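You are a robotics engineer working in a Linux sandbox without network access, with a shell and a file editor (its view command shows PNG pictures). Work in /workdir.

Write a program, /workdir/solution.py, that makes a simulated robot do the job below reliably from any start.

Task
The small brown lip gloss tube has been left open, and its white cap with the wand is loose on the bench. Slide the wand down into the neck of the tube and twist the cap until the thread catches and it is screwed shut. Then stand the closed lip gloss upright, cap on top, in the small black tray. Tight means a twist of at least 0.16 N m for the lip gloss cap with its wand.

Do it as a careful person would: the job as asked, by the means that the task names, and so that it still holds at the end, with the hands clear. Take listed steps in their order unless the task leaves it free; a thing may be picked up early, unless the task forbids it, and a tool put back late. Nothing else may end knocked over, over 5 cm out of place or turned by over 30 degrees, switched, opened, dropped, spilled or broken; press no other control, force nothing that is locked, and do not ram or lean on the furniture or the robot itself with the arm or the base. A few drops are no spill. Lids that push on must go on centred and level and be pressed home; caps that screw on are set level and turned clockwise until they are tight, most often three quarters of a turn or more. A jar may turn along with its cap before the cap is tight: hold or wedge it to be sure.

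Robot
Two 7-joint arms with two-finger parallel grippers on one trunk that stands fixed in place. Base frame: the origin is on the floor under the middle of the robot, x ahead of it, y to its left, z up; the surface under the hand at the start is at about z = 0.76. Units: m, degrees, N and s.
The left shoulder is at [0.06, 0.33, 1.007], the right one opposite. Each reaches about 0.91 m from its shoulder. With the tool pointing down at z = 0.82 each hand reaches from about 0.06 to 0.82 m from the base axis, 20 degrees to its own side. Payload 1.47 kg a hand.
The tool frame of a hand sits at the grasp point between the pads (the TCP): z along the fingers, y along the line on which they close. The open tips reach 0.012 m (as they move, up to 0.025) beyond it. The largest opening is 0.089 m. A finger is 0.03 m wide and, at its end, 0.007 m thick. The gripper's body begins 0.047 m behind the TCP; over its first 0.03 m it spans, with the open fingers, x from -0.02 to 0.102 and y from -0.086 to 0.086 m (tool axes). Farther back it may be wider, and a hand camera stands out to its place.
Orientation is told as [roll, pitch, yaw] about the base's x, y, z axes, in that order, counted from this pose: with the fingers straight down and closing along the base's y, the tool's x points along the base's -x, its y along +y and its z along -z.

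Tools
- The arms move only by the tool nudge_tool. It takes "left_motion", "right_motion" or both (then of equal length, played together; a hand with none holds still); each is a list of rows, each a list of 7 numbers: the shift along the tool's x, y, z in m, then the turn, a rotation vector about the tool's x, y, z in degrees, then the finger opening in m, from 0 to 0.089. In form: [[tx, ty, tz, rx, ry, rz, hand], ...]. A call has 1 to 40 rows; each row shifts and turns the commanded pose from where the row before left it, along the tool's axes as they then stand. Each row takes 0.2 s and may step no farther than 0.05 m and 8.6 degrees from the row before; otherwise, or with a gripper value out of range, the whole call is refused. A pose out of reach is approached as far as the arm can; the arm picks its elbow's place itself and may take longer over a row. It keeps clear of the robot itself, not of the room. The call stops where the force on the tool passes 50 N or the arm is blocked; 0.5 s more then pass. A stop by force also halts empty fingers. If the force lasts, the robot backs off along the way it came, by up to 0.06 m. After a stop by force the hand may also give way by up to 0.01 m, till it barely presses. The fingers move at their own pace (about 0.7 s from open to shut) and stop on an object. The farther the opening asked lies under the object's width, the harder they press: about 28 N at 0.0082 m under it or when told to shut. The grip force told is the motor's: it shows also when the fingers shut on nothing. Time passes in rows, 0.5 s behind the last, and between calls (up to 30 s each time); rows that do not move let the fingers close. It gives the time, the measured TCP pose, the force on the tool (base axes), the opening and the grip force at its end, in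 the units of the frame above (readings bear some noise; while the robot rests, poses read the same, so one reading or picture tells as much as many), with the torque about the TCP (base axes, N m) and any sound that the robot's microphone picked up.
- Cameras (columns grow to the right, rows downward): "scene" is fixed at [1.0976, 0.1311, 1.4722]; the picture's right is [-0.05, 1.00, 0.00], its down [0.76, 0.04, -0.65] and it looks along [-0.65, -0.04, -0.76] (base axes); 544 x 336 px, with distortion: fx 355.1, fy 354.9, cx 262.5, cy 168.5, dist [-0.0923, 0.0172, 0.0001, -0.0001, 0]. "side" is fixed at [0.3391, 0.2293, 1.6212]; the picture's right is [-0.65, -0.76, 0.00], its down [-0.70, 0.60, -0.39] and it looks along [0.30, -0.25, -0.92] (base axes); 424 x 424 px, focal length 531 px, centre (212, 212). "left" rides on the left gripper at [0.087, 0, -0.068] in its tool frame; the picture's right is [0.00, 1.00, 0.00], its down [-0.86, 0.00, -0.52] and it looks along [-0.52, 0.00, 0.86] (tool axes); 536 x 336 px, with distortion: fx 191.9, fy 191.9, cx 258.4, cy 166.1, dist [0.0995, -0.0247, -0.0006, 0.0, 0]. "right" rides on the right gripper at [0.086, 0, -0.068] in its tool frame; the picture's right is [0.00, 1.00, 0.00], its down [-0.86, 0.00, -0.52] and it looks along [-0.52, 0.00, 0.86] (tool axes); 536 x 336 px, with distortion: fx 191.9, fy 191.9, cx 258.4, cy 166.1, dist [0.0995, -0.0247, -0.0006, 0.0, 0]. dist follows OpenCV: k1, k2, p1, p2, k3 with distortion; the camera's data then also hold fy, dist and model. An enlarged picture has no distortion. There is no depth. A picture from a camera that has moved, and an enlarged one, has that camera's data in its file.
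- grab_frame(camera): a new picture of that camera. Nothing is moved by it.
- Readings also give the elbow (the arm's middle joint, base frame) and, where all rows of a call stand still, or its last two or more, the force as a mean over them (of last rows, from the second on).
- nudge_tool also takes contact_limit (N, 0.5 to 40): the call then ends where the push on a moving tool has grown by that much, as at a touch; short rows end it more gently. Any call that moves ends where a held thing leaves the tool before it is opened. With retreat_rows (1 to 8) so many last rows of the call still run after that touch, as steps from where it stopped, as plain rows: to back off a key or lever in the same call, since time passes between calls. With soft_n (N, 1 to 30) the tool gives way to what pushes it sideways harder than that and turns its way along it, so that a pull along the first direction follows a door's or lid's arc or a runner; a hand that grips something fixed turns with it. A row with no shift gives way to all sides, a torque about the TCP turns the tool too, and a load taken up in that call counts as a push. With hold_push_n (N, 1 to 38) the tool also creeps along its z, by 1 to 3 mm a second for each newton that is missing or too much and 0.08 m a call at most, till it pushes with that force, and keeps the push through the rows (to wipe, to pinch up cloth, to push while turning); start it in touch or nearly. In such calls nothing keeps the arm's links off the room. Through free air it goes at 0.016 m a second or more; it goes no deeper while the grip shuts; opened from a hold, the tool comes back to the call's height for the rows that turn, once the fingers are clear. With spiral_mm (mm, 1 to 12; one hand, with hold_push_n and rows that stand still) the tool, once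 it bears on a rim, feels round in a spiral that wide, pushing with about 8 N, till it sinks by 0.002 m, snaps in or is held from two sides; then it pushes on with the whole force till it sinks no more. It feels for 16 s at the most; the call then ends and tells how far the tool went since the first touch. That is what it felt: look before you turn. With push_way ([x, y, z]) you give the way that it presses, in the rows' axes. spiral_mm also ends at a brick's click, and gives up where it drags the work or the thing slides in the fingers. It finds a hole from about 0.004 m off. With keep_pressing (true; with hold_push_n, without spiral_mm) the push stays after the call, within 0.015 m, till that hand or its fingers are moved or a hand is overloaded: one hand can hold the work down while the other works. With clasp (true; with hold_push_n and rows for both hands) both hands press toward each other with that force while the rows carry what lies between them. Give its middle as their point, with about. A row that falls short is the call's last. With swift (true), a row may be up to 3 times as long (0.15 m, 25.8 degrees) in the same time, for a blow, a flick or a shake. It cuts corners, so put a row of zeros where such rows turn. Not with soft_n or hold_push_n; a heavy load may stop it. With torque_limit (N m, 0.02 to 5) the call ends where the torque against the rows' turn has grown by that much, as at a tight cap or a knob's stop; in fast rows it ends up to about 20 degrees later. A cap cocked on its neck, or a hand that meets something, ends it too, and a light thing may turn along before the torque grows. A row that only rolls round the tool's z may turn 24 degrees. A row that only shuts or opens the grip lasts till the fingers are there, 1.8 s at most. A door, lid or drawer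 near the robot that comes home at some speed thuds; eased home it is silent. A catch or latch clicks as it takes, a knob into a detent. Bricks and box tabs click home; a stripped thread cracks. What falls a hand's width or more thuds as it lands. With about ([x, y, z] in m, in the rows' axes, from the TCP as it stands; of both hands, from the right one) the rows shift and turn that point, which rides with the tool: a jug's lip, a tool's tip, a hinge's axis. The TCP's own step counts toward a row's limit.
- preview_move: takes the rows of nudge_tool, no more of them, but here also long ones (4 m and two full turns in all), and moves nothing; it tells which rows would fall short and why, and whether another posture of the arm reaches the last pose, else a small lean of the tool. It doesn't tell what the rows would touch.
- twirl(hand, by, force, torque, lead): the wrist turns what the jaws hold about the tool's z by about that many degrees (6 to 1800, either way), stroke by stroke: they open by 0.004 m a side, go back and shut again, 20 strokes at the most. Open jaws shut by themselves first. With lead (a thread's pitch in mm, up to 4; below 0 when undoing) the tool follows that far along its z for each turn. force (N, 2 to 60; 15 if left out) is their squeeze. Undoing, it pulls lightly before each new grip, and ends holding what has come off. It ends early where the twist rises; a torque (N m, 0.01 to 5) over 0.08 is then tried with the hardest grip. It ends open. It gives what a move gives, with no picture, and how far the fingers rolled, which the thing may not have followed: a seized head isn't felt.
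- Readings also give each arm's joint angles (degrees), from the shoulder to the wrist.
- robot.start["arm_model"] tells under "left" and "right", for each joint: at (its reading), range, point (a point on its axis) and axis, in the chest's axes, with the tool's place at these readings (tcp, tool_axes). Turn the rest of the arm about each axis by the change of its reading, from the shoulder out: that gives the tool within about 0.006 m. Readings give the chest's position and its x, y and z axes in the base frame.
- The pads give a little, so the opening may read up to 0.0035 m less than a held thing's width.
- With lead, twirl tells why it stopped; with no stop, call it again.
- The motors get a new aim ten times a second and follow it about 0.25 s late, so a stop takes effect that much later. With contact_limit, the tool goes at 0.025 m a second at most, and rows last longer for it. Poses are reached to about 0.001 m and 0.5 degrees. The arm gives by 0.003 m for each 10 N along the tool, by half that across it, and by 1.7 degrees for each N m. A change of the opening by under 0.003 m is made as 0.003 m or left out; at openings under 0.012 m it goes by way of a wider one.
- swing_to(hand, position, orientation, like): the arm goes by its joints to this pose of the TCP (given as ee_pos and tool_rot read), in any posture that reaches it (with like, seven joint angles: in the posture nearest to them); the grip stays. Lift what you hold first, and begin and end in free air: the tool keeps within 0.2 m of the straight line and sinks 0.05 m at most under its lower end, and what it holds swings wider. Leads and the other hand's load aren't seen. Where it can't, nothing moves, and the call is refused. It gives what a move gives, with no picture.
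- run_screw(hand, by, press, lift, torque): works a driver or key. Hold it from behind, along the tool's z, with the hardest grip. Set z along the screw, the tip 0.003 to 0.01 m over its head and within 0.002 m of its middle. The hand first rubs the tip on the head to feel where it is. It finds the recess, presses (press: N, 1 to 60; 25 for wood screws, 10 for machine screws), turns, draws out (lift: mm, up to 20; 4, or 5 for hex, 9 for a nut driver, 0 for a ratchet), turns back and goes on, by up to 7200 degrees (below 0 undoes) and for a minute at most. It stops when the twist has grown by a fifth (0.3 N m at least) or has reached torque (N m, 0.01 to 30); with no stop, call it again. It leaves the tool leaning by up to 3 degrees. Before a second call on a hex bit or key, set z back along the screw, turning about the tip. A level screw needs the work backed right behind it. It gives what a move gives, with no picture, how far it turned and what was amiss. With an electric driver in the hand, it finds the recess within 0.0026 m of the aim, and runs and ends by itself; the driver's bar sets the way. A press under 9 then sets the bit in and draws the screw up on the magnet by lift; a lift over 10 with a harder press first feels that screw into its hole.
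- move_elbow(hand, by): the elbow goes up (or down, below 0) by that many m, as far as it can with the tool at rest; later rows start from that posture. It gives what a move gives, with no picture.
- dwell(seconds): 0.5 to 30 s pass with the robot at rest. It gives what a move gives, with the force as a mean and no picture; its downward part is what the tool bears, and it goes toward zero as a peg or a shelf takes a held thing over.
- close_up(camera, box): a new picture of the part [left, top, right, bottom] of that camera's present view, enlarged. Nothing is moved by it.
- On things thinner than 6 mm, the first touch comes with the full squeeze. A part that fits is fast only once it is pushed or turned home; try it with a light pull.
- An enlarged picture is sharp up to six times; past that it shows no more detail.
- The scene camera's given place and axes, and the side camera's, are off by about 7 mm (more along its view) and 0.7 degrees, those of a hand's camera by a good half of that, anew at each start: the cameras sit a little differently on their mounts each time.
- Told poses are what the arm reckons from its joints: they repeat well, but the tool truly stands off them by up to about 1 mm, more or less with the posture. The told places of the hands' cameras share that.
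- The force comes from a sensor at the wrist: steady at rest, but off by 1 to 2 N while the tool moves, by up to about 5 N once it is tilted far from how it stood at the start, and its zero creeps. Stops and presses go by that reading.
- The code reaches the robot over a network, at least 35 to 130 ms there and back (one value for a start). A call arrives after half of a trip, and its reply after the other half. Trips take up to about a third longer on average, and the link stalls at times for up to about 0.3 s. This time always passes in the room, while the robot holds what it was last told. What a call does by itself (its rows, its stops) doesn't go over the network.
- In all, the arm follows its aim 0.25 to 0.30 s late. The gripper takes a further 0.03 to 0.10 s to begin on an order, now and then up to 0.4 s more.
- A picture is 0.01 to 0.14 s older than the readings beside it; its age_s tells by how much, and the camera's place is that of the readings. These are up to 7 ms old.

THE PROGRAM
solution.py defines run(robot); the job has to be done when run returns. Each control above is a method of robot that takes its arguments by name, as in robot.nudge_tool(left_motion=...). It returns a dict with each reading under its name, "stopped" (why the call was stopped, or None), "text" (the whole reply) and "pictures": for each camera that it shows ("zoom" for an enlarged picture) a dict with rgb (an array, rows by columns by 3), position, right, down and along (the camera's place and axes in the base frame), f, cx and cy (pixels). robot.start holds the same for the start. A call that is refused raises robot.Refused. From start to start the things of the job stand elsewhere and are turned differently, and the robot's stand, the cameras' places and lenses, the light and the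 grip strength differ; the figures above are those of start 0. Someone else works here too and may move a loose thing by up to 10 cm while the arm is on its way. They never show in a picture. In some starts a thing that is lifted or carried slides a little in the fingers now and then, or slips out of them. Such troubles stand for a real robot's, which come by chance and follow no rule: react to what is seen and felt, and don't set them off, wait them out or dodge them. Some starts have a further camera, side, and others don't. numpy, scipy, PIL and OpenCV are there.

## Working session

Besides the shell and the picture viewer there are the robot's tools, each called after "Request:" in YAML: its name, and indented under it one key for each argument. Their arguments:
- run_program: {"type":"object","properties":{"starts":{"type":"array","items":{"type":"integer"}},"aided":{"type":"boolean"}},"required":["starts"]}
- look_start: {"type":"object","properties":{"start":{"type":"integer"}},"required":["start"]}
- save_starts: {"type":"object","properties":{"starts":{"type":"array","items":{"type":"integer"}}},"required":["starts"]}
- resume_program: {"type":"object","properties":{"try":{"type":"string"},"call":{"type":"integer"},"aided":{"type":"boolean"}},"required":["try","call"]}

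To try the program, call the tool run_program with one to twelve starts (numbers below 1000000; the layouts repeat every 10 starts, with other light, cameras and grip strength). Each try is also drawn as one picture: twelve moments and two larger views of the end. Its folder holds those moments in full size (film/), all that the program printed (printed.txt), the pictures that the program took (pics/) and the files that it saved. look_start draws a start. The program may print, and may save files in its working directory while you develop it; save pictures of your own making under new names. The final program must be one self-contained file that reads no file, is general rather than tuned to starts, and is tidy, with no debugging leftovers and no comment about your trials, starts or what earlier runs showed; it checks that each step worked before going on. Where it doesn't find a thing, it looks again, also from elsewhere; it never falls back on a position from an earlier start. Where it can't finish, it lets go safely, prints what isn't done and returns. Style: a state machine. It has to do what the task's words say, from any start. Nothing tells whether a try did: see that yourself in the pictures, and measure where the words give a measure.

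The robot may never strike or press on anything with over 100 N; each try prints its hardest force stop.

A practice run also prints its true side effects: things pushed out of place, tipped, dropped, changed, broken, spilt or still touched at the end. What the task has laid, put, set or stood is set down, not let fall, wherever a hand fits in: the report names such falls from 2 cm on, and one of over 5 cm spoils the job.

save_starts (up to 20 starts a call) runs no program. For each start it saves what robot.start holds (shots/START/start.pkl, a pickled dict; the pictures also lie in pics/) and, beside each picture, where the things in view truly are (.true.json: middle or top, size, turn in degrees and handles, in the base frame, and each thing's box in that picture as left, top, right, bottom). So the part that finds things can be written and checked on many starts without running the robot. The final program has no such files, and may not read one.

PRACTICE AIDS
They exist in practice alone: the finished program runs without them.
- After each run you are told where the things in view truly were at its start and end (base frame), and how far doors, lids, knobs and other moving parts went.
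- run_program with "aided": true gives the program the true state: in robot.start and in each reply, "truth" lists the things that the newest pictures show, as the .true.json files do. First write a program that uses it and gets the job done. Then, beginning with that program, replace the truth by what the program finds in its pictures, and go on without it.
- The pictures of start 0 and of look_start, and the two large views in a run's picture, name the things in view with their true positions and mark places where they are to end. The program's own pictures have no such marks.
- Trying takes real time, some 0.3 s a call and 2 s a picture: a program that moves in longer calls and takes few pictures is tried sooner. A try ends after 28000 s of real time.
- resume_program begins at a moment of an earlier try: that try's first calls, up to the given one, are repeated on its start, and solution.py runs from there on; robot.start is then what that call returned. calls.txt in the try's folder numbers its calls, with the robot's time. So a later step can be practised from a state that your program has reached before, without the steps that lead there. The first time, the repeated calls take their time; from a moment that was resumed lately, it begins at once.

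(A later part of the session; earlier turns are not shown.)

```bash
cd /workdir && cat dev/src/10_view.py
```

```text
# ------------------------------------------------------------------ vision

def sample(image, pixels):
    """The image at these (column, row) places; NaN outside it."""
    flat = np.asarray(pixels, np.float32).reshape(-1, pixels.shape[-2], 2)
    values = [cv2.remap(image, flat[i:i + 30000], None, cv2.INTER_LINEAR, borderValue=np.nan)
              for i in range(0, len(flat), 30000)]
    return np.concatenate(values).reshape(pixels.shape[:-1])


class Camera:
    """Where a camera stands and how it projects."""

    def __init__(self, picture):
        self.size = np.array(np.shape(picture["rgb"])[1::-1], float)
        self.origin = np.array(picture["position"], float)
        self.axes = np.array([picture["right"], picture["down"], picture["along"]], float)
        self.focal = np.array([picture["f"], picture.get("fy", picture["f"])], float)
        self.centre = np.array([picture["cx"], picture["cy"]], float)
        self.dist = np.asarray(picture.get("dist", np.zeros(5)), float)

    def depth(self, points):
        return (np.asarray(points) - self.origin) @ self.axes[2]

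    def scale(self, point):
        """Pixels to the metre at this point."""
        return self.focal[0] / max(self.depth(point), 0.01)

    def project(self, points):
        local = (np.asarray(points) - self.origin) @ self.axes.T
        depth = np.maximum(local[..., 2], 1e-3)
        x, y = local[..., 0] / depth, local[..., 1] / depth
        k1, k2, p1, p2, k3 = self.dist
        r2 = np.minimum(x * x + y * y, 2.5)
        gain = 1 + r2 * (k1 + r2 * (k2 + r2 * k3))
        bent = [x * gain + 2 * p1 * x * y + p2 * (r2 + 2 * x * x), y * gain + 2 * p2 * x * y + p1 * (r2 + 2 * y * y)]
        return np.stack(bent, axis=-1) * self.focal + self.centre

    def frame(self, points):
        """The box of the picture's shape that holds these points, as far as they are in view."""
        pixels = np.clip(self.project(points), 0, self.size)
        low, high = pixels.min(axis=0), pixels.max(axis=0)
        half = self.size / 2 * max(((high - low) / self.size).max(), 1 / 6)
        middle = np.clip((low + high) / 2, half, self.size - half)
        return np.r_[middle - half, middle + half]


class View(Camera):
    """A picture, with measures of its colours that hardly depend on the light's strength."""

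    def __init__(self, picture):
        super().__init__(picture)
        rgb = np.asarray(picture["rgb"], np.float32)
        brightness = cv2.GaussianBlur(rgb.mean(axis=2), (0, 0), 0.7)
        usual = max(float(np.percentile(brightness, 75)), 20.0)
        white = np.maximum(np.percentile(rgb, 75, axis=(0, 1)), 20.0).astype(np.float32)
        balanced = np.minimum(rgb / white, 250.0 / white.max())
        red, green, blue = cv2.split(cv2.GaussianBlur(np.log(balanced + 0.4), (0, 0), 1.0))
        self.measures = {"red": red - green, "warm": red - blue, "dark": -brightness / usual,
                         "shade": -np.log(brightness + 0.1 * usual), "either": green}

    def read(self, measure, points):
        return sample(self.measures[measure], self.project(points))


# Points of an outline in a picture, with their outward directions, and how that part is told from its surroundings.
Edge = namedtuple("Edge", "pixels normals seen scale measure contrast")


def normals_of(tangents):
    return tangents[:, ::-1] * [-1, 1] / (np.linalg.norm(tangents, axis=1, keepdims=True) + 1e-12)


def rod_edges(view, parts, rod, lowest=0.0):
    """The outline of each round part above the lowest height, less what meets another part."""
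    across = unit(np.cross(rod.up, view.origin - rod.foot))
    frame = np.array([across, np.cross(across, rod.up), rod.up])
    eye = frame @ (view.origin - rod.foot)
    arc = np.radians(np.linspace(20, 160, 8))
    edges = []
    for part in parts:
        heights = np.linspace(max(part.low, lowest), part.high, 12)[1:-1]
        points = [np.c_[np.full(10, side * part.radius), np.zeros(10), heights] for side in (1, -1)]
        tangents = [np.tile(UP, (20, 1))]
        for height, turned_away in ((part.high, eye[2] < part.high), (part.low, eye[2] > part.low)):
            side = 1 if turned_away else -1
            points.append(np.c_[part.radius * np.cos(arc), side * part.radius * np.sin(arc), np.full(8, height)])
            tangents.append(np.c_[-np.sin(arc), side * np.cos(arc), np.zeros(8)])
        points, tangents = np.vstack(points), np.vstack(tangents)
        pixels = view.project(rod.foot + points @ frame)
        normals = normals_of(view.project(rod.foot + (points + 1e-4 * tangents) @ frame) - pixels)
        normals *= np.sign(((pixels - pixels.mean(axis=0)) * normals).sum(axis=1))[:, None]
        seen, rays = points[:, 2] >= lowest, points - eye
        seen[:20] &= part is not HOLE
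        for other in parts:
            if other is not part and HOLE not in (part, other):
                ends = np.sort((np.array([[other.low - 5e-4], [other.high + 5e-4]]) - eye[2]) / (rays[:, 2] + 1e-9), axis=0)
                nearest = np.clip(-(rays[:, :2] @ eye[:2]) / (rays[:, :2] ** 2).sum(axis=1), *ends)
                seen &= np.linalg.norm(eye[:2] + nearest[:, None] * rays[:, :2], axis=1) > other.radius + 5e-4
        edges.append(Edge(pixels, normals, seen, view.scale(rod.at(part.high)), part.measure, part.contrast))
    return edges


def finger_edges(view, pose, width):
    edges = []
    for side in (1, -1):
        ends = (FINGER + [0, width / 2, 0]) * [1, side, 1]
        pixels = view.project(pose[0] + np.linspace(ends[:, 0], ends[:, 1], 6, axis=1) @ pose[1].T)
        normals = np.repeat(side * normals_of(pixels[:, -1] - pixels[:, 0]), 6, axis=0)
        edges.append(Edge(pixels.reshape(-1, 2), normals, np.ones(len(normals), bool), view.scale(pose[0]), "dark", 0.2))
    return edges


def fall_across(view, edge, pixels, gap):
    """By how much the edge's measure falls from just inside these places to just outside."""
    image, normals = view.measures[edge.measure], gap * edge.normals
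    fall = sample(image, pixels - normals) - sample(image, pixels + normals)
    return np.abs(fall) if edge.measure == "either" else fall


def nearest_edge(view, edge, reach):
    """For each outline point: how far outward the picture's edge lies (m), and whether there is one."""
    count = int(max(3, reach * edge.scale))
    places = edge.pixels + np.arange(-count, count + 1)[:, None, None] * edge.normals
    falls = np.nan_to_num(fall_across(view, edge, places, max(1.0, 0.0003 * edge.scale)))
    best, each = np.clip(falls.argmax(axis=0), 1, 2 * count - 1), np.arange(falls.shape[1])
    before, peak, after = falls[best - 1, each], falls[best, each], falls[best + 1, each]
    offsets = best - count + np.clip((before - after) / np.minimum(2 * (before - 2 * peak + after), -1e-9), -1, 1)
    strength = fall_across(view, edge, edge.pixels + offsets[:, None] * edge.normals, max(2.5, 0.0007 * edge.scale))
    return offsets / edge.scale, edge.seen & (np.nan_to_num(strength) > edge.contrast)


def fit(view, outline, spans, grain=0.001):
    """Find the lengths, each within about its span, that put outline(lengths) on the picture's edges.

    Also returns for each part the share of its outline that then lies on an edge.
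    """
    spans = np.asarray(spans, float)

    def traced(lengths):
        moved = [outline(lengths + step) for step in 1e-5 * np.eye(len(spans))]
        for k, edge in enumerate(outline(lengths)):
            yield edge, np.stack([other[k].pixels - edge.pixels for other in moved]) / 1e-5

    trials = np.array(list(itertools.product(*(grain * np.arange(-n, n + 1) for n in (spans / grain).astype(int)))))
    scores = -0.05 * np.abs(trials / spans).sum(axis=1)
    for edge, slopes in traced(np.zeros(len(spans))):
        falls = fall_across(view, edge, edge.pixels + np.tensordot(trials, slopes, 1), max(1.5, 0.8 * grain * edge.scale))
        scores += np.clip(np.nan_to_num(falls) / (3 * edge.contrast), -1, 1) @ edge.seen / max(edge.seen.sum(), 10)
    lengths = trials[scores.argmax()]
    for reach in (0.0012, 0.001, 0.0007, 0.0007):
        rows, offsets = [np.diag(0.0004 / spans)], [-0.0004 * lengths / spans]
        for edge, slopes in traced(lengths):
            offset, found = nearest_edge(view, edge, reach)
            weight = found / np.sqrt(1 + (offset / max(reach / 2, 1 / edge.scale)) ** 2)
            rows.append(weight[:, None] * (slopes * edge.normals).sum(axis=2).T / edge.scale)
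            offsets.append(weight * offset)
        lengths = lengths + np.linalg.lstsq(np.vstack(rows), np.concatenate(offsets), rcond=None)[0]
    shares = []
    for edge in outline(lengths):
        offset, found = nearest_edge(view, edge, 0.001)
        shares.append((found & (np.abs(offset) < max(0.0007, 1.5 / edge.scale))).sum() / max(edge.seen.sum(), 1))
    return lengths, np.array(shares)


def fit_rod(view, parts, guess, spans, lowest=0.0, ahead=None, sideways=None):
    """Refine a rod's place in one picture. The spans: ahead, sideways, and the swing of its ends to the side."""
    middle, half = (lowest + parts[-1].high) / 2, (parts[-1].high - lowest) / 2
    ahead = guess.up if ahead is None else ahead
    sideways = unit(np.cross(guess.up, view.origin - guess.foot)) if sideways is None else sideways

    def placed(lengths):
        up = unit(half * guess.up + lengths[2] * sideways)
        return Rod(guess.at(middle) + lengths[0] * ahead + lengths[1] * sideways - middle * up, up)

    lengths, shares = fit(view, lambda lengths: rod_edges(view, parts, placed(lengths), lowest), spans)
    return placed(lengths), shares


def cap_rim(view, tube):
    """The height on the tube at which its brown ends, along the side that faces the camera."""
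    across = unit(np.cross(tube.up, view.origin - tube.foot))
    heights = np.arange(SHOULDER - 0.012, MOUTH + 0.012, 0.0002)
    front = tube.at(heights[:, None]) + RADIUS * np.cross(across, tube.up)
    red = np.nan_to_num(view.read("red", front + np.linspace(-0.002, 0.002, 9)[:, None, None] * across)).mean(axis=0)
    return heights[14 + np.convolve(red, np.repeat([-1, 1], 15), "valid").argmax()]


def cross_bearings(views, rods, height):
    """The rod that two pictures agree on. The first tells how far along its axis this height lies."""
    planes = [np.cross(rod.up, rod.foot - view.origin) for view, rod in zip(views, rods)]
    up = unit(np.cross(*planes))
    up *= np.sign(up @ rods[0].up)
    eye = views[0].origin
    sight = rods[0].at(height) - eye
    return Rod(eye + sight * ((rods[1].foot - eye) @ planes[1]) / (sight @ planes[1]) - height * up, up)


def patches(view, measure, height, excess):
    """Patches in which a measure stands out from the bench, laid out at this height: middle, sides and direction."""
    pitch, corner = 0.0015, np.array([0.25, -0.55])
    plane = corner + pitch * np.stack(np.mgrid[:480, :734], axis=-1)
    values = view.read(measure, np.dstack([plane, np.full(plane.shape[:2], height)]))
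    if np.isfinite(values).sum() < 100:
        return
    mask = (np.nan_to_num(values - np.nanmedian(values)) > excess).astype(np.uint8)
    if measure == "dark":
        mask = cv2.morphologyEx(mask, cv2.MORPH_CLOSE, np.ones((5, 5), np.uint8))
    for contour in cv2.findContours(mask, cv2.RETR_LIST, cv2.CHAIN_APPROX_SIMPLE)[0]:
        middle, sides, angle = cv2.minAreaRect(np.ascontiguousarray(contour[:, 0, ::-1]))
        yield (at_height(corner + pitch * np.array(middle), height), pitch * (np.sort(sides) + 1),
               level(angle if sides[0] >= sides[1] else angle + 90.0))


def guess_wand(view, tip):
    """The lying wand that has its red tip here: its cap is where the bench looks warmer than on both sides."""
    ways = np.array([level(azimuth) for azimuth in range(0, 360, 3)])
    caps = tip + ways[:, None] * (np.linspace(CAP.low + 0.003, CAP.high - 0.003, 8)[:, None] - TIP.high / 2)
    warmth = [np.nan_to_num(view.read("warm", caps + offset * np.cross(UP, ways)[:, None]))
              for offset in (-0.011, -0.004, 0.004, 0.011)]
    gain = np.minimum(warmth[1] - warmth[0], warmth[2] - warmth[3])
    up = ways[np.clip(gain, -0.07, 0.07).mean(axis=1).argmax()]
    return Rod(tip - TIP.high / 2 * up, up)


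def guess_resting(view, name, tray):
    """Ways in which a thing may rest that would explain the picture's red or brown patches."""
    if name == "wand":
        for middle, (width, length), _ in patches(view, "red", BENCH + RADIUS, 0.13):
            if 0.004 < length < 0.02 and width < 0.01:
                yield "lying", guess_wand(view, middle)
        return
    brown = MOUTH if name == "tube" else SHOULDER
    for excess in (0.055, 0.085):
        for middle, (width, length), along in patches(view, "red", BENCH + RADIUS, excess):
            yellow = view.read("warm", middle[None])[0] > 3.0 * view.read("red", middle[None])[0]
            if not 0.008 < width < 0.024 or yellow:
                continue
            slope = (view.origin - middle) / (view.origin - middle)[2]
            lift = TRAY_FLOOR - BENCH if apart(middle, tray) < TRAY_HALF else 0.0
            if 0.04 < length < 0.08:
                yield from (("lying", Rod(middle + lift * slope - brown / 2 * up, up)) for up in (along, -along))
            if 0.028 < length < 0.08 and apart(middle, tray) < 1.8 * TRAY_HALF:
                yield "leaning", Rod(middle + 0.009 * slope - SHOULDER / 2 * along, along)
            if 0.4 < length / (brown * np.hypot(*slope[:2]) + 2 * RADIUS) < 1.5:
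                foot = middle + (brown / 2 - RADIUS) * slope
                yield "standing", Rod(at_height(foot, TRAY_FLOOR if apart(foot, tray) < TRAY_HALF else BENCH), UP)


def find_resting(view, name, tray, known=()):
    """The best sighting in this picture of a thing that lies or stands on the bench or leans on the tray, or None."""
    parts, matches, enough = SHAPES[name], [], 0.55 if known else 0.66
    for posture, rod in (*known, *guess_resting(view, name, tray)):
        if posture == "lying":
            rod, shares = fit_rod(view, parts, rod, [0.005] * 3, sideways=np.cross(UP, rod.up))
            score, height = (shares.min() + shares.mean()) / 2, GRIP_HEIGHT[name]
        elif posture == "standing":
            at_tray = apart(rod.foot, tray) < 1.4 * TRAY_HALF
            shape = [ANY_CAP_ON if at_tray and part is CAP_ON else part for part in parts]
            rod, shares = fit_rod(view, shape, rod, [0.006, 0.006, 0.00001], 0.02 * at_tray, level(0), level(90))
            score, height = (shares.min() + shares.mean()) / 2 - 0.05, parts[-1].high - 0.014
        else:
            score, height = enough, SHOULDER / 2
        matches.append((score, Sighting(name, posture, rod.at(height), rod)))
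    score, sighting = max(matches, key=lambda match: match[0], default=(0.0, None))
    return sighting if score >= enough else None


def dark_share(view, middle):
    """How much of a ring as wide as the tray's floor is dark, against the bench around it."""
    ways, middle = np.array([level(azimuth) for azimuth in range(0, 360, 10)]), at_height(middle, (BENCH + TRAY_RIM) / 2)
    around = np.nan_to_num(view.read("dark", middle + 2 * TRAY_HALF * ways))
    return np.mean(view.read("dark", middle + 0.7 * TRAY_HALF * ways) - np.percentile(around, 25) > 0.35)


def find_tray(view):
    """A sighting of the black tray, if this picture shows all of it: the middle of its floor and a rod along a side."""
    for middle, (width, length), along in patches(view, "dark", (BENCH + TRAY_RIM) / 2, 0.45):
        walls = (TRAY_RIM - BENCH) * apart(view.origin, middle) / (view.origin - middle)[2]
        if 1.7 * TRAY_HALF < width and length < min(2.3 * TRAY_HALF, 1.15 * width) + walls:
            ways = np.array([level(azimuth_of(along) + azimuth) for azimuth in range(0, 360, 10)])
            inside = view.read("dark", middle + 0.6 * TRAY_HALF * ways)
            around = view.read("dark", middle + (0.6 * length + 0.015) * ways)
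            if np.isfinite(around).mean() > 0.8 and np.mean(np.median(inside) - around > 0.35) > 0.7:
                return Sighting("tray", "standing", at_height(middle, TRAY_FLOOR), Rod(middle, along))
    return None
```

```bash
cd /workdir && cat dev/src/20_arm.py
```

```text
# -------------------------------------------------------------------- arms

class Arm:
    """One arm: its readings, its commanded pose, its moves and what it holds."""

    def __init__(self, rig, name):
        self.rig, self.name = rig, name
        self.side = 1.0 if name == "right" else -1.0
        start = rig.robot.start
        self.shoulder = start["chest position"] + np.dot(start["arm_model"][name]["point"][0], start["chest axes"])
        self.aim = self.pose
        self.opening = PICK_OPENING
        self.holds, self.load, self.well_held = None, None, False
        self.camera_shift = np.zeros(3)

    def read(self, key):
        return np.array(self.rig.readings[f"{self.name}_{key}"], float)

    @property
    def pose(self):
        rot = Rotation.from_euler("xyz", self.read("tool_rot"), degrees=True)
        return self.read("ee_pos"), rot.as_matrix() @ TOOL_DOWN

    @property
    def held(self):
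        """Where the held thing is in the room."""
        return self.load.carried_by(self.pose)

    @property
    def between_pads(self):
        """The way in which the held thing can swing between the pads."""
        return np.cross(self.held.up, self.pose[1][:, 1])

    @property
    def dip(self):
        return stance_of(self.aim[1])[1]

    @property
    def upright_dip(self):
        """The dip at which the held thing stands upright."""
        return -np.degrees(np.arctan2(self.load.up[2], self.load.up[0]))

    @property
    def covered(self):
        """The height up to which the fingers hide the held tube."""
        return min(0.017 - self.load.foot @ self.load.up, SHOULDER - 0.006)

    def bearing(self, point):
        """The azimuth at which the hand points straight away from its shoulder."""
        return azimuth_of(point - self.shoulder)

    def along(self, point, way):
        """The azimuth that sets the tool's x this way at a point, as far as the last joint allows."""
        bearing = self.bearing(point)
        return bearing + np.clip(wrap(azimuth_of(way) - bearing), -170.0, 170.0)

    def spot(self, inward, radius, height):
        """A point by its distance from the shoulder and its angle toward the other arm."""
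        return at_height(self.shoulder + radius * level(self.side * inward), height)

    def play(self, rows, **options):
        """Play rows; returns why the robot stopped, or None."""
        for first in range(0, len(rows), 40):
            part = [[*map(float, row), self.opening] for row in rows[first:first + 40]]
            stopped = self.rig.call("nudge_tool", **{self.name + "_motion": part}, **options)["stopped"]
            if stopped:
                return stopped
        return None

    def beyond_reach(self, position, fingers):
        """By how much a position lies beyond the arm's reach, with the fingers pointing this way."""
        hand = position - WRIST_BACK * fingers - self.shoulder
        return np.hypot(hand @ fingers, np.linalg.norm(np.cross(hand, fingers)) - WRIST_ASIDE) - ARM_LENGTH

    def glide(self, position, stance, step, **options):
        """Go straight to a pose, turning the way round that the last joint allows."""
        if self.beyond_reach(position, pointing(*stance)[:, 2]) > 0.004:
            raise Trouble(f"a place is out of the {self.name} hand's reach")
        start, before = self.aim[0], stance_of(self.aim[1])
        rolled = -self.side * self.read("joint angles")[6] if self.dip > 60 else 0.0
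        swung = rolled + wrap(before[0] - self.bearing(start) - rolled)
        swing = swung + wrap(stance[0] - self.bearing(position) - swung)
        if abs(swing) > 183.0:
            swing = wrap(swing)
        first = np.r_[start, self.bearing(start) + swung, before[1:]]
        last = np.r_[position, self.bearing(position) + swing, stance[1:]]
        count = 1 + int(max(np.linalg.norm(last[:3] - first[:3]) / step, np.linalg.norm(last[3:] - first[3:]) / 7.0))
        poses = [self.aim] + [(p[:3], pointing(*p[3:])) for p in np.linspace(first, last, count + 1)[1:]]
        self.aim = poses[-1]
        return self.play([np.r_[r.T @ (q - p), spin_of(r.T @ s)] for (p, r), (q, s) in zip(poses, poses[1:])], **options)

    def move(self, position, *stance, within=0.002):
        """Move through free air, to a new azimuth, dip and bank if given, and check that the tool arrived."""
        stance = (*stance, 0.0)[:3] if stance else stance_of(self.aim[1])
        for _ in range(3):
            stopped = self.glide(position, stance, 0.025)
            if stopped:
                raise Trouble(f"the {self.name} hand was {stopped}")
            off = np.linalg.norm(self.pose[0] - position)
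            askew = np.linalg.norm(spin_of(self.pose[1].T @ self.aim[1]))
            if off < within and askew < 1.0:
                return
            self.aim = self.pose
        if off > 0.004 or askew > 2.0:
            raise Trouble(f"the {self.name} hand fell {off * 1000:.0f} mm and {askew:.0f} degrees short")

    def rise(self, height):
        """Go up to this height, unless higher already; once off the bench, draw in as far as the reach demands."""
        if self.aim[0][2] < BENCH + 0.05:
            self.move(at_height(self.aim[0], BENCH + 0.06), within=0.004)
        if self.aim[0][2] < height - 0.005:
            target, stance = at_height(self.aim[0], height), (stance_of(self.aim[1])[0], 90.0 if self.dip > 60 else self.dip)
            excess = max(self.beyond_reach(target, pointing(*stance)[:, 2]) + 0.005, 0.0)
            self.move(target - excess * level(self.bearing(target)), *stance, within=0.004)

    def travel(self, position, dip, azimuth=None):
        """A longer move. The hand points away from its shoulder while its dip changes."""
        if abs(dip - self.dip) > 25.0:
            if abs(wrap(stance_of(self.aim[1])[0] - self.bearing(self.aim[0]))) > 3.0:
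                self.move(self.aim[0], self.bearing(self.aim[0]), self.dip, within=0.004)
            self.move(position, self.bearing(position), dip, within=0.004)
        self.move(position, self.bearing(position) if azimuth is None else azimuth, dip)

    def hover(self, place, way, height):
        """Hold the fingertips at this height over a rod that lies this way; the hand leans outward if it is far."""
        outward = level(self.bearing(place))
        farthest = at_height(place, BENCH + 0.07) + 0.015 * outward
        leans = (unit(lean * outward - UP) for lean in np.arange(0.0, 0.5, 0.04))
        fingers = next((lean for lean in leans if self.beyond_reach(farthest, lean) < 0), -UP)
        across = unit(np.cross(fingers, level(self.along(place, way))))
        rot = np.stack([np.cross(across, fingers), across, fingers], axis=1)
        self.move(at_height(place, height) - FINGER_TIP * fingers, *stance_of(rot))

    def feel(self, position, limit, step):
        """Move gently toward a position; True if something was touched on the way."""
        return self.glide(position, stance_of(self.aim[1]), step, contact_limit=limit) is not None

    def sink(self, height):
        """Go down gently until the fingertips are at this height, or just off what they meet."""
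        position, rot = self.aim
        if self.feel(at_height(position, height - FINGER_TIP * rot[2, 2]), limit=3.0, step=0.003):
            self.move(self.aim[0] + 0.001 * UP)

    def back_off(self, distance):
        self.move(self.aim[0] - distance * self.aim[1][:, 2])

    def upright_pose(self, height, point, azimuth):
        """Position, azimuth and dip that stand the held thing upright with this height of it at the point."""
        return point - pointing(azimuth, self.upright_dip) @ self.load.at(height), azimuth, self.upright_dip

    def open(self, opening=PICK_OPENING):
        self.holds, self.opening = None, opening
        self.play([np.zeros(6)])

    def shut(self):
        """Shut the fingers and check that a part of the lip gloss lies between them."""
        self.opening = 0.0
        self.play([np.zeros(6)])
        if not 0.011 < self.read("width") < 0.016:
            raise Trouble(f"the {self.name} hand shut to {self.read('width') * 1000:.1f} mm")

    def grasp(self, name, rod):
        self.shut()
        self.holds, self.load, self.well_held = name, rod.seen_from(self.pose), True

    def calibrate(self):
        """Find how far the hand's camera sits from its told place, from its view of the open fingers."""
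        position, rot = self.pose
        view = self.rig.look(self.name, position + box_around([0.005, 0.0, 0.008], [0.02, 0.04, 0.018]) @ rot.T)
        shift, shares = fit(view, lambda shift: finger_edges(view, (position - rot @ shift, rot), self.read("width")),
                            [0.015, 0.006, 0.015], grain=0.0015)
        if shares.min() > 0.6:
            self.camera_shift = self.camera_shift + shift


class Rig:
    """The robot: its newest readings, its two arms and its cameras."""

    def __init__(self, robot):
        self.robot, self.readings = robot, robot.start
        self.arms = {name: Arm(self, name) for name in ("left", "right")}
        self.first_poses = {name: arm.pose for name, arm in self.arms.items()}
        self.cameras = [name for name in ("left", "right", "side", "scene") if name in robot.start["pictures"]]

    def call(self, tool, **arguments):
        """Use a control, keep its readings, and notice a thing that has left a hand."""
        reply = getattr(self.robot, tool)(**arguments)
        if "left_ee_pos" in reply:
            self.readings = reply
            for arm in self.arms.values():
                if reply["stopped"] or arguments.get("hand") == arm.name:
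                    arm.aim = arm.pose
            for arm in self.arms.values():
                if arm.holds and arm.read("width") < 0.009:
                    lost, arm.holds = arm.holds, None
                    raise Slip(f"the {lost} slipped out of the {arm.name} hand")
        return reply

    def camera(self, name):
        """The named camera as it stands now."""
        camera = Camera(self.robot.start["pictures"][name])
        if name in self.arms:
            (before, was), (position, rot) = self.first_poses[name], self.arms[name].pose
            camera.origin = position + rot @ (was.T @ (camera.origin - before) + self.arms[name].camera_shift)
            camera.axes = camera.axes @ was @ rot.T
        return camera

    def close_up(self, name, box):
        view = View(self.call("close_up", camera=name, box=[int(round(x)) for x in box])["pictures"]["zoom"])
        if name in self.arms:
            view.origin += self.arms[name].pose[1] @ self.arms[name].camera_shift
        return view

    def look(self, name, points):
        """An enlarged picture around these points."""
        return self.close_up(name, self.camera(name).frame(points))

    def scan(self, name):
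        """All that a camera sees, as a whole and then in overlapping quarters."""
        size = np.tile(self.camera(name).size, 2)
        yield self.close_up(name, size * [0, 0, 1, 1])
        for top, left in itertools.product((0.25, 0.0, 0.5), repeat=2):
            yield self.close_up(name, size * [left, top, left + 0.5, top + 0.5])
```

```bash
cd /workdir && head -c 28000 dev/src/30_job.py
```

```text
# --------------------------------------------------------------------- job

WORK = np.array([0.57, 0.0, 0.92])   # where the tube's foot is held while it is closed
HOLDER_AZIMUTH, CAPPER_AZIMUTH = 55.0, 50.0   # both turned toward the other arm
PICK_DEPTH, PICK_REACH, STANDING_REACH, GRAB_OPENING = 0.019, 0.712, 0.8, 0.023
LOOKOUT = (0.54, 1.05)
FURTHER_LOOKOUTS = ((20.0, 0.62, 1.08), (25.0, 0.45, 1.03), (-15.0, 0.55, 1.05), (5.0, 0.38, 1.0), (10.0, 0.7, 1.05))
SPARE_SPOTS = [np.array([x, y, BENCH]) for x, ys in ((0.53, (0.0, 0.07, -0.07, 0.14, -0.14)), (0.6, (0.05, -0.05))) for y in ys]
CARRY_DIP, OVER_RIM = 45.0, TRAY_RIM + 0.02
THREAD_START = SHOULDER + 0.003   # the height of the cap's rim when it sits on the neck, not yet turned
TIGHT, FIRM = 0.16, 0.2   # the twist that is asked, and the one aimed at
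MOST_STEPS, MOST_FAILURES = 300, 5


class Job:
    """The state machine: each state is a method that returns the next state, or None at the end."""

    def __init__(self, robot):
        self.rig = Rig(robot)
        self.holder, self.capper = self.rig.arms.values()
        self.tray, self.tray_side = None, None
        self.cap = "off"   # then "on" the neck, perhaps "askew", and at last "tight"
        self.placed = None

    def run(self):
        state, failures = self.get_ready, Counter()
        for _ in range(MOST_STEPS):
            try:
                following = state()
                failures[state] = 0
            except (Trouble, self.rig.robot.Refused) as trouble:
                print(f"{state.__name__}: {trouble}")
                if not isinstance(trouble, Slip):
                    failures[state] += 1
                    if failures[state] > MOST_FAILURES:
                        break
                    if state in (self.size_up, self.insert_wand, self.set_down) and failures[state] % 2 == 0:
                        self.holder.well_held = self.capper.well_held = False
                following = self.take_stock
            if following is None:
                return
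            state = following
        self.give_up()

    def next_state(self):
        """The state that follows from what the hands hold."""
        if any(arm.holds and not arm.well_held for arm in (self.capper, self.holder)):
            return self.put_by
        if self.capper.holds == "lip gloss":
            return self.set_down
        if not self.holder.holds:
            return self.take_tube
        return self.take_wand if self.cap == "off" and not self.capper.holds else self.size_up

    # States

    def get_ready(self):
        """Bring both arms into a plain posture, find the tray, and make the nearer hand the capper."""
        for arm in sorted(self.rig.arms.values(), key=lambda arm: -abs(arm.pose[0][1])):
            self.straighten(arm)
        self.locate_tray()
        self.capper, self.holder = sorted(self.rig.arms.values(), key=lambda arm: apart(arm.shoulder, self.tray))
        return self.take_tube

    def take_tube(self):
        """The holder takes the tube, with the cap if that sits on it."""
        self.take(self.holder, {"off": ["tube"], "tight": ["lip gloss"]}.get(self.cap, ["lip gloss", "tube"]))
        return self.next_state()

    def take_wand(self):
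        """The capper takes the cap with the wand."""
        self.take(self.capper, ["wand"])
        return self.next_state()

    def put_by(self):
        """Lay down a thing that is not held fit for the work, so that it can be taken anew."""
        for arm, other in ((self.capper, self.holder), (self.holder, self.capper)):
            if arm.holds and not arm.well_held:
                self.stand_by(other)
                self.lay_down(arm)
        return self.next_state()

    def size_up(self):
        """Hold the tube out, look at it with both hands' cameras, and make it stand plumb."""
        holder, capper = self.holder, self.capper
        azimuth = capper.side * CAPPER_AZIMUTH
        if holder.dip > 25.0:
            holder.travel(holder.spot(22.0, 0.56, 0.94), 0.0)
        if capper.dip > 25.0:
            capper.travel(capper.spot(30.0, 0.55, 0.99), 0.0)
        capper.move(WORK + 0.07 * UP - 0.12 * level(azimuth), azimuth, 0.0)
        for _ in range(4):
            holder.move(*holder.upright_pose(0.0, WORK, holder.side * HOLDER_AZIMUTH))
            tube = self.sight_tube()
            if angle_between(tube.up, UP) < 1.5 and np.linalg.norm(tube.foot - WORK) < 0.006:
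                following = {"on": self.screw_shut, "askew": self.lift_cap, "tight": self.take_over}
                return following.get(self.cap, self.insert_wand if capper.holds else self.take_wand)
        raise Trouble("the tube does not keep its place in the hand")

    def insert_wand(self):
        """Line the wand up over the mouth, slide it in, and let go of the cap once it is over the neck."""
        holder, capper = self.holder, self.capper
        azimuth = capper.side * CAPPER_AZIMUTH
        over = capper.upright_pose(0.0, holder.held.at(MOUTH + 0.02), azimuth)
        self.cap = "on"
        capper.move(at_height(capper.aim[0], over[0][2]))
        capper.move(*over)
        for gap in (0.012, 0.007, 0.005, 0.006, 0.005, 0.006, 0.005, 0.006):
            tube, wand = self.sight_tip_and_mouth()
            if gap < 0.007 and apart(wand.foot, tube.at(MOUTH)) < 0.0007 and angle_between(wand.up, UP) < 1.5:
                break
            capper.aim = capper.pose
            capper.move(*capper.upright_pose(0.0, tube.at(MOUTH + gap), azimuth))
        else:
            raise Trouble("the wand does not line up with the mouth")
        capper.aim = capper.pose
        capper.feel(capper.aim[0] + tube.at(THREAD_START - CAP.low - 0.001) - wand.foot, limit=2.5, step=0.002)
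        if MOUTH - 0.003 < self.rim_by_touch() < MOUTH + 0.006:
            capper.play([np.zeros(6)] * 3, hold_push_n=4.0, spiral_mm=2.0, push_way=(-capper.load.up).tolist())
        if self.rim_by_touch() > MOUTH + 0.006:
            raise Trouble("the wand did not go all the way down the neck")
        capper.open(0.035)
        capper.back_off(0.05)
        return self.screw_shut

    def screw_shut(self):
        """Take the cap from above and turn it clockwise until it is tight and its gap has closed."""
        holder, capper = self.holder, self.capper
        self.cap = "askew"
        if self.rim_by_sight() > THREAD_START + 0.003:
            raise Trouble("the cap sits on the mouth, not on the thread")
        capper.open(0.03)
        capper.move(at_height(capper.aim[0], WORK[2] + 0.15))
        capper.travel(capper.spot(28.0, 0.55, WORK[2] + 0.16), 90.0)
        above, around = holder.held.at(CAP_ON.high + 0.05), holder.held.at(CAP_ON.high + 0.013)
        capper.move(above, capper.bearing(WORK), 90.0)
        capper.move(around, within=0.0008)
        for _ in range(2):
            stopped = self.rig.call("twirl", hand=capper.name, by=450.0, force=15.0, torque=FIRM, lead=2.0)["stopped"]
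            if stopped:
                break
        tight = "torque asked" in str(stopped)
        caught = tight or self.twist_to(TIGHT / 2, strokes=3)
        tight = tight or caught and (self.twist_to(FIRM, strokes=10) or self.twist_to(TIGHT, strokes=4))
        capper.move(above, capper.bearing(WORK), 90.0)
        if not caught:
            raise Trouble("the thread did not catch")
        if self.rim_by_sight() > THREAD_START - 0.001:
            capper.move(around)
            self.rig.call("twirl", hand=capper.name, by=-400.0, force=30.0)
            raise Trouble("the cap jammed before it was shut")
        if not tight:
            print(f"The cap is as tight as the fingers can turn it, but a twist of {TIGHT} N m was not felt.")
        self.cap, holder.holds = "tight", "lip gloss"
        return self.take_over

    def lift_cap(self):
        """Take a cap that sits askew from the side and draw the wand out, to begin anew."""
        capper, tube = self.capper, self.holder.held
        wand = Rod(tube.at(self.rim_by_sight() - CAP.low), tube.up)
        capper.open(0.035)
        capper.move(wand.at(GRIP_HEIGHT["wand"]) - 0.014 * capper.aim[1][:, 2])
        capper.grasp("wand", wand)
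        if capper.feel(capper.aim[0] + 0.012 * tube.up, limit=6.0, step=0.001):
            capper.open(0.035)
            capper.back_off(0.05)
            return self.screw_shut
        return self.insert_wand

    def take_over(self):
        """The capper takes the closed lip gloss by its cap, and the holder lets go."""
        self.take_standing(self.capper, "lip gloss", self.holder.held)
        self.holder.open(0.06)
        self.holder.back_off(0.07)
        return self.set_down

    def set_down(self):
        """Carry the lip gloss low to the tray, make it hang plumb, lower it until it touches and let go."""
        capper, low = self.capper, TRAY_RIM + 0.015
        self.watch(self.tray)
        self.locate_tray()
        capper.move(at_height(capper.aim[0], capper.aim[0][2] + low - capper.held.foot[2]))
        for _ in range(4):
            capper.move(*capper.upright_pose(0.0, at_height(self.tray, low), capper.bearing(self.tray)))
            gloss = self.sight_gloss()
            if angle_between(gloss.up, UP) < 2.0:
                break
        views = (self.rig.look(name, box_around(self.tray, [0.1, 0.1, 0.0])) for name in self.rig.cameras if name != capper.name)
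        if not any(dark_share(view, self.tray) > 0.65 for view in views):
            raise Trouble("the tray is no longer where it was seen")
        nearly = capper.aim[0] - (gloss.foot[2] - TRAY_FLOOR - 0.008) * UP
        touched = capper.feel(nearly, limit=3.0, step=0.004) or capper.feel(nearly - 0.02 * UP, limit=3.0, step=0.001)
        gloss = self.sight_gloss()
        if not touched or abs(gloss.foot[2] - TRAY_FLOOR) > 0.01:
            raise Trouble("the lip gloss did not come to rest on the tray's floor")
        if angle_between(gloss.up, UP) > 4.5:
            raise Trouble("the lip gloss leans too much to be let go")
        self.placed = gloss
        capper.open(0.03)
        capper.back_off(0.15)
        return self.check_result

    def check_result(self):
        """See that the lip gloss stands upright inside the tray."""
        view = self.rig.look(self.holder.name, box_around(self.placed.at(0.04), [0.025, 0.025, 0.05]))
        gloss, shares = fit_rod(view, (BODY, ANY_CAP_ON), self.placed, [0.005, 0.008, 0.003], lowest=0.02)
        if shares[0] < 0.5 or angle_between(gloss.up, UP) > 5.0:
            raise Trouble("the lip gloss did not stay standing")
        self.locate_tray()
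        if apart(gloss.foot, self.tray) > TRAY_HALF - RADIUS:
            raise Trouble("the lip gloss stands outside the tray")
        print("The lip gloss is screwed shut and stands in the tray.")
        return None

    def take_stock(self):
        """After a trouble: get the hands clear of each other and go on from what they hold."""
        holder, capper = self.holder, self.capper
        if self.tray is None:
            return self.get_ready
        carrying = capper.holds == "lip gloss"
        for arm in (capper, holder):
            if not arm.holds or (carrying and arm is holder):
                arm.open()
        if carrying:
            capper.rise(0.93)
            capper.move(capper.spot(0.0, 0.5, 0.97), 0.0, CARRY_DIP)
        for arm in (capper, holder):
            if not arm.holds:
                self.straighten(arm)
            elif arm is capper and not carrying:
                self.stand_by(arm)
        return self.next_state()

    def give_up(self):
        """Draw the hands back, lay down what they hold, and say what is not done."""
        for step in (self.stand_by, self.lay_down):
            for arm in (self.capper, self.holder):
                try:
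                    if arm.holds or step == self.stand_by:
                        step(arm)
                except (Trouble, self.rig.robot.Refused) as trouble:
                    print(f"give_up: {trouble}")
        missing = "is not seen to stand in the tray" if self.cap == "tight" else "is neither screwed shut nor in the tray"
        print(f"Not done: the lip gloss {missing}.")

    # Moving about

    def withdraw(self, arm):
        """Take a hand away from the other hand and from the bench."""
        if apart(arm.aim[0], WORK) < 0.04 and arm.aim[0][2] > WORK[2]:
            if arm.aim[0][2] > WORK[2] + 0.04:
                arm.rise(WORK[2] + 0.145)
            if arm.dip < 60.0:
                arm.back_off(0.06)
        arm.rise(0.9)

    def straighten(self, arm):
        """Bring an empty arm to its lookout, in a plain posture if it can swing there."""
        self.withdraw(arm)
        if apart(arm.aim[0], WORK) < 0.15 and self.tray is not None:
            self.stand_by(arm)
        try:
            self.rig.call("swing_to", hand=arm.name, position=arm.spot(0.0, *LOOKOUT).tolist(),
                          orientation=[0.0, 15.0, 180.0], like=[0.0, 0.0, 0.0, 108.0, 0.0, 57.0, 0.0])
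        except self.rig.robot.Refused:
            pass
        self.stand_by(arm)

    def stand_by(self, arm, inward=0.0):
        """Draw a hand back to its own side: level if it holds something, else looking at the bench."""
        self.withdraw(arm)
        if arm.holds:
            arm.travel(arm.spot(inward, 0.57, 0.97), 0.0)
        else:
            arm.travel(arm.spot(inward, *LOOKOUT), 75.0)

    def watch(self, point):
        """Turn the holder's camera toward a point."""
        holder = self.holder
        position = at_height(WORK - 0.1 * level(holder.side * HOLDER_AZIMUTH), 0.97)
        holder.open(0.085)
        holder.travel(position, 12.0, holder.side * np.clip(holder.side * azimuth_of(point - position), 35.0, 70.0))

    # Finding things

    def search(self, what, finder):
        """Look until two cameras, or one from two places, agree on where a thing is."""
        sightings = []

        def confirmed(camera):
            seen = next(filter(None, map(finder, self.rig.scan(camera))), None)
            if seen:
                sightings.append(seen)
                return next((earlier for earlier in sightings[:-1] if earlier.agrees(seen, 0.035)), None)
            return None

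        found = next(filter(None, map(confirmed, self.rig.cameras)), None)
        for lookout, arm in itertools.product(FURTHER_LOOKOUTS, (self.holder, self.capper)):
            if not found and not arm.holds:
                self.stand_by(arm)
                arm.travel(arm.spot(*lookout), 75.0)
                found = confirmed(arm.name)
                self.stand_by(arm)
        if not found:
            raise Trouble(f"the {what} was not found")
        return found

    def glance_at_tray(self, cameras):
        """Take the tray's place from the first of these cameras that shows it about where it was; False if none does."""
        for camera in cameras:
            seen = find_tray(self.rig.look(camera, box_around(self.tray, [0.12, 0.12, 0.0])))
            if seen and apart(seen.middle, self.tray) < 0.03:
                self.tray, self.tray_side = seen.middle, seen.rod.up
                return True
        return False

    def locate_tray(self):
        """Find the tray: about where it was last seen, or else anywhere."""
        if self.tray is None or not self.glance_at_tray(self.rig.cameras):
            seen = self.search("tray", find_tray)
            self.tray, self.tray_side = seen.middle, seen.rod.up

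    def beyond_rim(self, points):
        """How far outside the tray's rim these points lie, seen from above; below 0 inside."""
        axes = np.array([self.tray_side, np.cross(UP, self.tray_side)])
        return np.abs((points - self.tray) @ axes.T).max(axis=-1) - TRAY_HALF

    def finger_room(self, place, way):
        """How far the tray's walls are from narrowly opened fingers around a rod that lies this way."""
        outline = self.beyond_rim(place + box_around(0.0, [0.015, 0.018, 0.0]) @ np.array([way, np.cross(UP, way), UP]))
        return max(outline.min(), -0.003 - outline.max())

    def look_at(self, arm, seen, room):
        """A new sighting of a thing with a hand's camera, or None."""
        view = self.rig.look(arm.name, box_around(seen.middle, [room, room, RADIUS]))
        return find_resting(view, seen.name, self.tray, [] if seen.posture == "leaning" else [(seen.posture, seen.rod)])

    def look_again(self, arm, seen):
        """A better sighting of a lying or leaning thing that is still expected in its place."""
        again = self.look_at(arm, seen, 0.08)
        if again is None or again.stands or not again.agrees(seen, 0.03):
            raise Trouble(f"the {seen.name} is no longer where it was seen")
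        return again

    def look_closer(self, arm, seen):
        """Bring a hand near a thing, above or aslant, until two sightings in a row agree."""
        arm.open()
        aslant = seen.stands
        for _ in range(5):
            inward, distance = arm.side * arm.bearing(seen.middle), apart(seen.middle, arm.shoulder)
            if aslant:
                arm.travel(arm.spot(inward, max(distance - 0.13, 0.36), 0.92), CARRY_DIP)
            else:
                arm.travel(arm.spot(inward, min(distance, 0.66), 0.95), 90.0, arm.along(seen.middle, seen.rod.up))
            again = self.look_at(arm, seen, 0.13)
            if again and again.agrees(seen, 0.02) and again.stands == seen.stands:
                return again
            seen, aslant = again or seen, again.stands if again else not aslant
        raise Trouble(f"the {seen.name} is not to be made out from near")

    # Taking things up and laying them down

    def lies_well(self, arm, seen):
        """Whether this hand can take a thing from straight above, with room for its fingers."""
        gap = self.beyond_rim(seen.rod.at(np.linspace(0.0, SHAPES[seen.name][-1].high, 8)[:, None])).min()
        return seen.posture == "lying" and apart(seen.middle, arm.shoulder) < PICK_REACH and gap > 0.03

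    def choose_taker(self, arm, seen):
        """The hand that a thing is meant for, unless the nearer one has to fetch it or is free to."""
        nearer = min(self.capper, self.holder, key=lambda each: apart(seen.middle, each.shoulder))
        if seen.stands and self.cap == "tight" and apart(seen.middle, self.capper.shoulder) < STANDING_REACH:
            return self.capper
        if apart(seen.middle, arm.shoulder) > (STANDING_REACH if seen.stands else PICK_REACH + 0.01):
            return nearer
        return arm if nearer.holds or self.lies_well(arm, seen) else nearer

    def take(self, arm, names):
        """Find one of these things and take it up: with this hand and fit for the work, where it lies well for that."""
        for each in (self.capper, self.holder):
            self.stand_by(each)
        self.glance_at_tray(self.rig.cameras)
        seen = self.search(names[-1], lambda view: next(filter(None, (find_resting(view, n, self.tray) for n in names)), None))
        taker = self.choose_taker(arm, seen)
        if taker.holds:
            self.lay_down(taker)
        other = self.holder if taker is self.capper else self.capper
        self.stand_by(other, np.clip(other.side * other.bearing(seen.middle) - 28.0, -15.0, 0.0))
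        seen = self.look_closer(taker, seen)
        if seen.stands:
            self.take_standing(taker, seen.name, seen.rod)
            taker.well_held = taker is self.capper and self.cap == "tight"
        elif self.lies_well(taker, seen):
            self.pick(taker, seen)
            taker.well_held = taker is arm
        else:
            self.grab(taker, seen)
            taker.well_held = False
        taker.rise(0.9)

    def pick(self, arm, seen):
        """Take a lying thing from above with the tool's x along it, looking again on the way down."""
        arm.travel(seen.middle + 0.063 * UP, 90.0, arm.along(seen.middle, seen.rod.up))
        arm.calibrate()
        seen = self.look_again(arm, seen)
        arm.move(seen.middle + 0.058 * UP, arm.along(seen.middle, seen.rod.up), 90.0, within=0.001)
        if arm.feel(seen.middle + PICK_DEPTH * UP, limit=8.0, step=0.005):
            raise Trouble(f"the {arm.name} hand met something beside the {seen.name}")
        last = self.look_at(arm, seen, 0.06)
        if last and last.agrees(seen, 0.008) and last.rod.up @ seen.rod.up > 0.9:
            seen = last
        position, rot = arm.pose
        middle = seen.middle - (seen.middle - position) @ rot[:, 1] * rot[:, 1]
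        arm.grasp(seen.name, Rod(middle - GRIP_HEIGHT[seen.name] * rot[:, 0], rot[:, 0]))

    def grab(self, arm, seen):
        """Take an ill placed thing anyhow: where the fingers have most room, or where it may lean on the tray's rim."""
        self.glance_at_tray([arm.name])
        arm.open(GRAB_OPENING)
        way = seen.rod.up * np.sign(seen.rod.up @ (arm.shoulder - seen.middle))
        arm.travel(arm.aim[0], 90.0, arm.along(seen.middle, way))
        arm.hover(seen.middle, way, BENCH + 0.052)
        seen = self.look_again(arm, seen)
        way = seen.rod.up * np.sign(seen.rod.up @ way)
        heights = (0.054, 0.064) if seen.name == "wand" else (0.012, 0.019, 0.026, 0.033, 0.04)
        roomiest = max(map(seen.rod.at, heights), key=lambda place: self.finger_room(place, way))
        places = [roomiest] if self.finger_room(roomiest, way) > 0.0 else []
        for end in (way, -way):
            line = seen.rod.at(np.mean(heights)) + np.arange(0.0, 0.058, 0.002)[:, None] * end
            places += list(line[:-1][np.diff(self.beyond_rim(line) > 0)][:1] - 0.002 * end)
        for place in places:
            arm.hover(place, way, OVER_RIM)
            arm.sink(BENCH + 0.002)
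            try:
                return arm.grasp(seen.name, Rod(place, way))
            except Trouble:
                arm.open(GRAB_OPENING)
                arm.hover(place, way, OVER_RIM)
        if self.finger_room(roomiest, way) < 0.008:
            self.free_from_wall(arm, min(map(seen.rod.at, heights), key=lambda place: apart(place, self.tray)), way)
        raise Trouble(f"the {arm.name} hand could not get hold of the {seen.name}")

    def free_from_wall(self, arm, place, way):
        """Make room beside a thing that lies along the tray's wall.

        If it lies outside, a finger passes over it and pushes the tray off. If it lies inside, one finger is set on it
        and the other beyond the far wall, and the two are drawn together.
        """
        inward = max(np.cross([UP, -UP], way), key=lambda side: side @ (self.tray - place))
        if self.beyond_rim(place) > -0.002:
            arm.hover(place - 0.017 * inward, way, OVER_RIM)
            arm.sink(TRAY_RIM - 0.004)
            arm.move(arm.aim[0] + 0.022 * inward)
        else:
            arm.open(0.089)
            arm.hover(place + 0.041 * inward, way, OVER_RIM)
            arm.sink(BENCH)
            arm.open(0.062)
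        arm.rise(0.9)

    def take_standing(self, arm, name, rod):
        """Take an upright thing near its top, with the fingers leaning so that they reach far."""
        middle = rod.at(SHAPES[name][-1].high - 0.014)
        fingers = pointing(arm.bearing(middle), CARRY_DIP)[:, 2]
        arm.open(0.035)
        arm.travel(middle - 0.07 * fingers, CARRY_DIP)
        arm.move(middle - 0.008 * fingers, within=0.001)
        arm.grasp(name, rod)

    def lay_down(self, arm):
        """Lay what a hand holds on a free part of the bench that both hands reach."""
        taken = [self.tray]
        for camera in self.rig.cameras:
            if camera != arm.name:
                view = self.rig.look(camera, np.vstack([box_around(spot, [0.1, 0.1, 0.0]) for spot in SPARE_SPOTS]))
                taken += [middle for middle, _, _ in patches(view, "red", BENCH + RADIUS, 0.13)]
        spot = max(SPARE_SPOTS, key=lambda spot: min(0.13, *(apart(spot, point) for point in taken)))
        arm.travel(at_height(spot, 0.92), 90.0, 0.0)
        arm.move(at_height(spot, 0.84), 0.0, np.clip(arm.upright_dip + 90.0, 80.0, 105.0))
        arm.feel(at_height(spot, BENCH + 0.018), limit=2.0, step=0.002)
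        arm.open()
        self.stand_by(arm)

    # Measuring what is held

    def sight_tube(self):
        """Measure how the tube sits in the holder's hand, and note whether its mouth is open."""
        holder, guess = self.holder, self.holder.held
        views = [self.rig.look(arm.name, box_around(guess.at(0.055), [0.02, 0.02, 0.035])) for arm in (holder, self.capper)]
        parts, spans = (BODY, NECK, HOLE), [0.014, 0.003, 0.0001]
        own, shares = fit_rod(views[0], parts, guess, spans, holder.covered)
        if self.capper.holds or (self.cap != "tight" and shares.min() > 0.6):
            self.cap = "off"
        if self.cap != "off":
            parts = (BODY, ANY_CAP_ON)
            own, shares = fit_rod(views[0], parts, guess, spans, holder.covered)
        other, more = fit_rod(views[1], parts, own, [0.012, 0.012, 0.005], holder.covered)
        if min(shares.mean(), more.mean()) < 0.5:
            raise Trouble("the tube is not to be made out in the hand")
        holder.load = cross_bearings(views, (own, other), MOUTH).seen_from(holder.pose)
        return holder.held

    def sight_tip_and_mouth(self):
        """Measure the tube and the wand in the same two pictures, so that the cameras' errors cancel."""
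        holder, capper = self.holder, self.capper
        tube, wand = holder.held, capper.held
        views = [self.rig.look(holder.name, np.vstack([box_around(tube.at(0.04), 0.008), box_around(wand.at(0.035), 0.01)])),
                 self.rig.look(capper.name, np.vstack([box_around(tube.at(0.05), 0.01), box_around(wand.at(0.015), 0.008)]))]
        tubes = [fit_rod(view, (BODY, NECK, HOLE), tube, spans, holder.covered + 0.002)
                 for view, spans in zip(views, ([0.012, 0.003, 0.0001], [0.012, 0.006, 0.0001]))]
        aside, shares = fit_rod(views[0], (TIP, STEM), wand, [0.01, 0.015, 0.006], sideways=capper.between_pads)
        own, more = fit_rod(views[1], (TIP, STEM), aside, [0.006, 0.003, 0.0001])
        if min(shares[0], more.max(), *(shares[2] for _, shares in tubes)) < 0.6:
            raise Trouble("the wand's tip and the tube's mouth are not both to be seen")
        tube = cross_bearings(views, [rod for rod, _ in tubes], MOUTH)
        wand = cross_bearings(views, (aside, own), 0.0)
        holder.load, capper.load = tube.seen_from(holder.pose), wand.seen_from(capper.pose)
        return tube, wand

    def sight_gloss(self):
        """Measure, with the holder's camera, how the lip gloss hangs between the capper's pads."""
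        capper = self.capper
        guess = capper.held
        view = self.rig.look(self.holder.name, box_around(guess.at(0.03), [0.025, 0.025, 0.045]))
        parts = (BODY._replace(high=0.042),)
        gloss, shares = fit_rod(view, parts, guess, [0.012, 0.014, 0.006], sideways=capper.between_pads)
        if shares[0] > 0.55:
            capper.load = gloss.seen_from(capper.pose)
        return capper.held

    def rim_by_touch(self):
        """How high on the tube the rim of the held cap is, by the two hands' places."""
        tube = self.holder.held
        return (self.capper.held.at(CAP.low) - tube.foot) @ tube.up

    def rim_by_sight(self):
        """How high on the tube the cap's rim is, by the holder's camera."""
        tube = self.holder.held
        return cap_rim(self.rig.look(self.holder.name, box_around(tube.at(MOUTH), [0.012, 0.012, 0.03])), tube)

    def twist_to(self, torque, strokes):
        """Give the cap quick strokes with the full grip until the wrist feels this twist; False if it never does."""
        capper = self.capper
        for _ in range(strokes):
            capper.move(capper.aim[0], capper.bearing(WORK) + 60.0, 90.0)
            capper.shut()
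            stopped = capper.play([[0.0, 0.0, 0.0, 0.0, 0.0, 24.0]] * 5, torque_limit=torque)
            c
```

```bash
cd /workdir && tail -c +28001 dev/src/30_job.py
```

```text
apper.open(0.025)
            capper.aim = capper.pose
            if stopped:
                return True
        return False


def run(robot):
    Job(robot).run()
```

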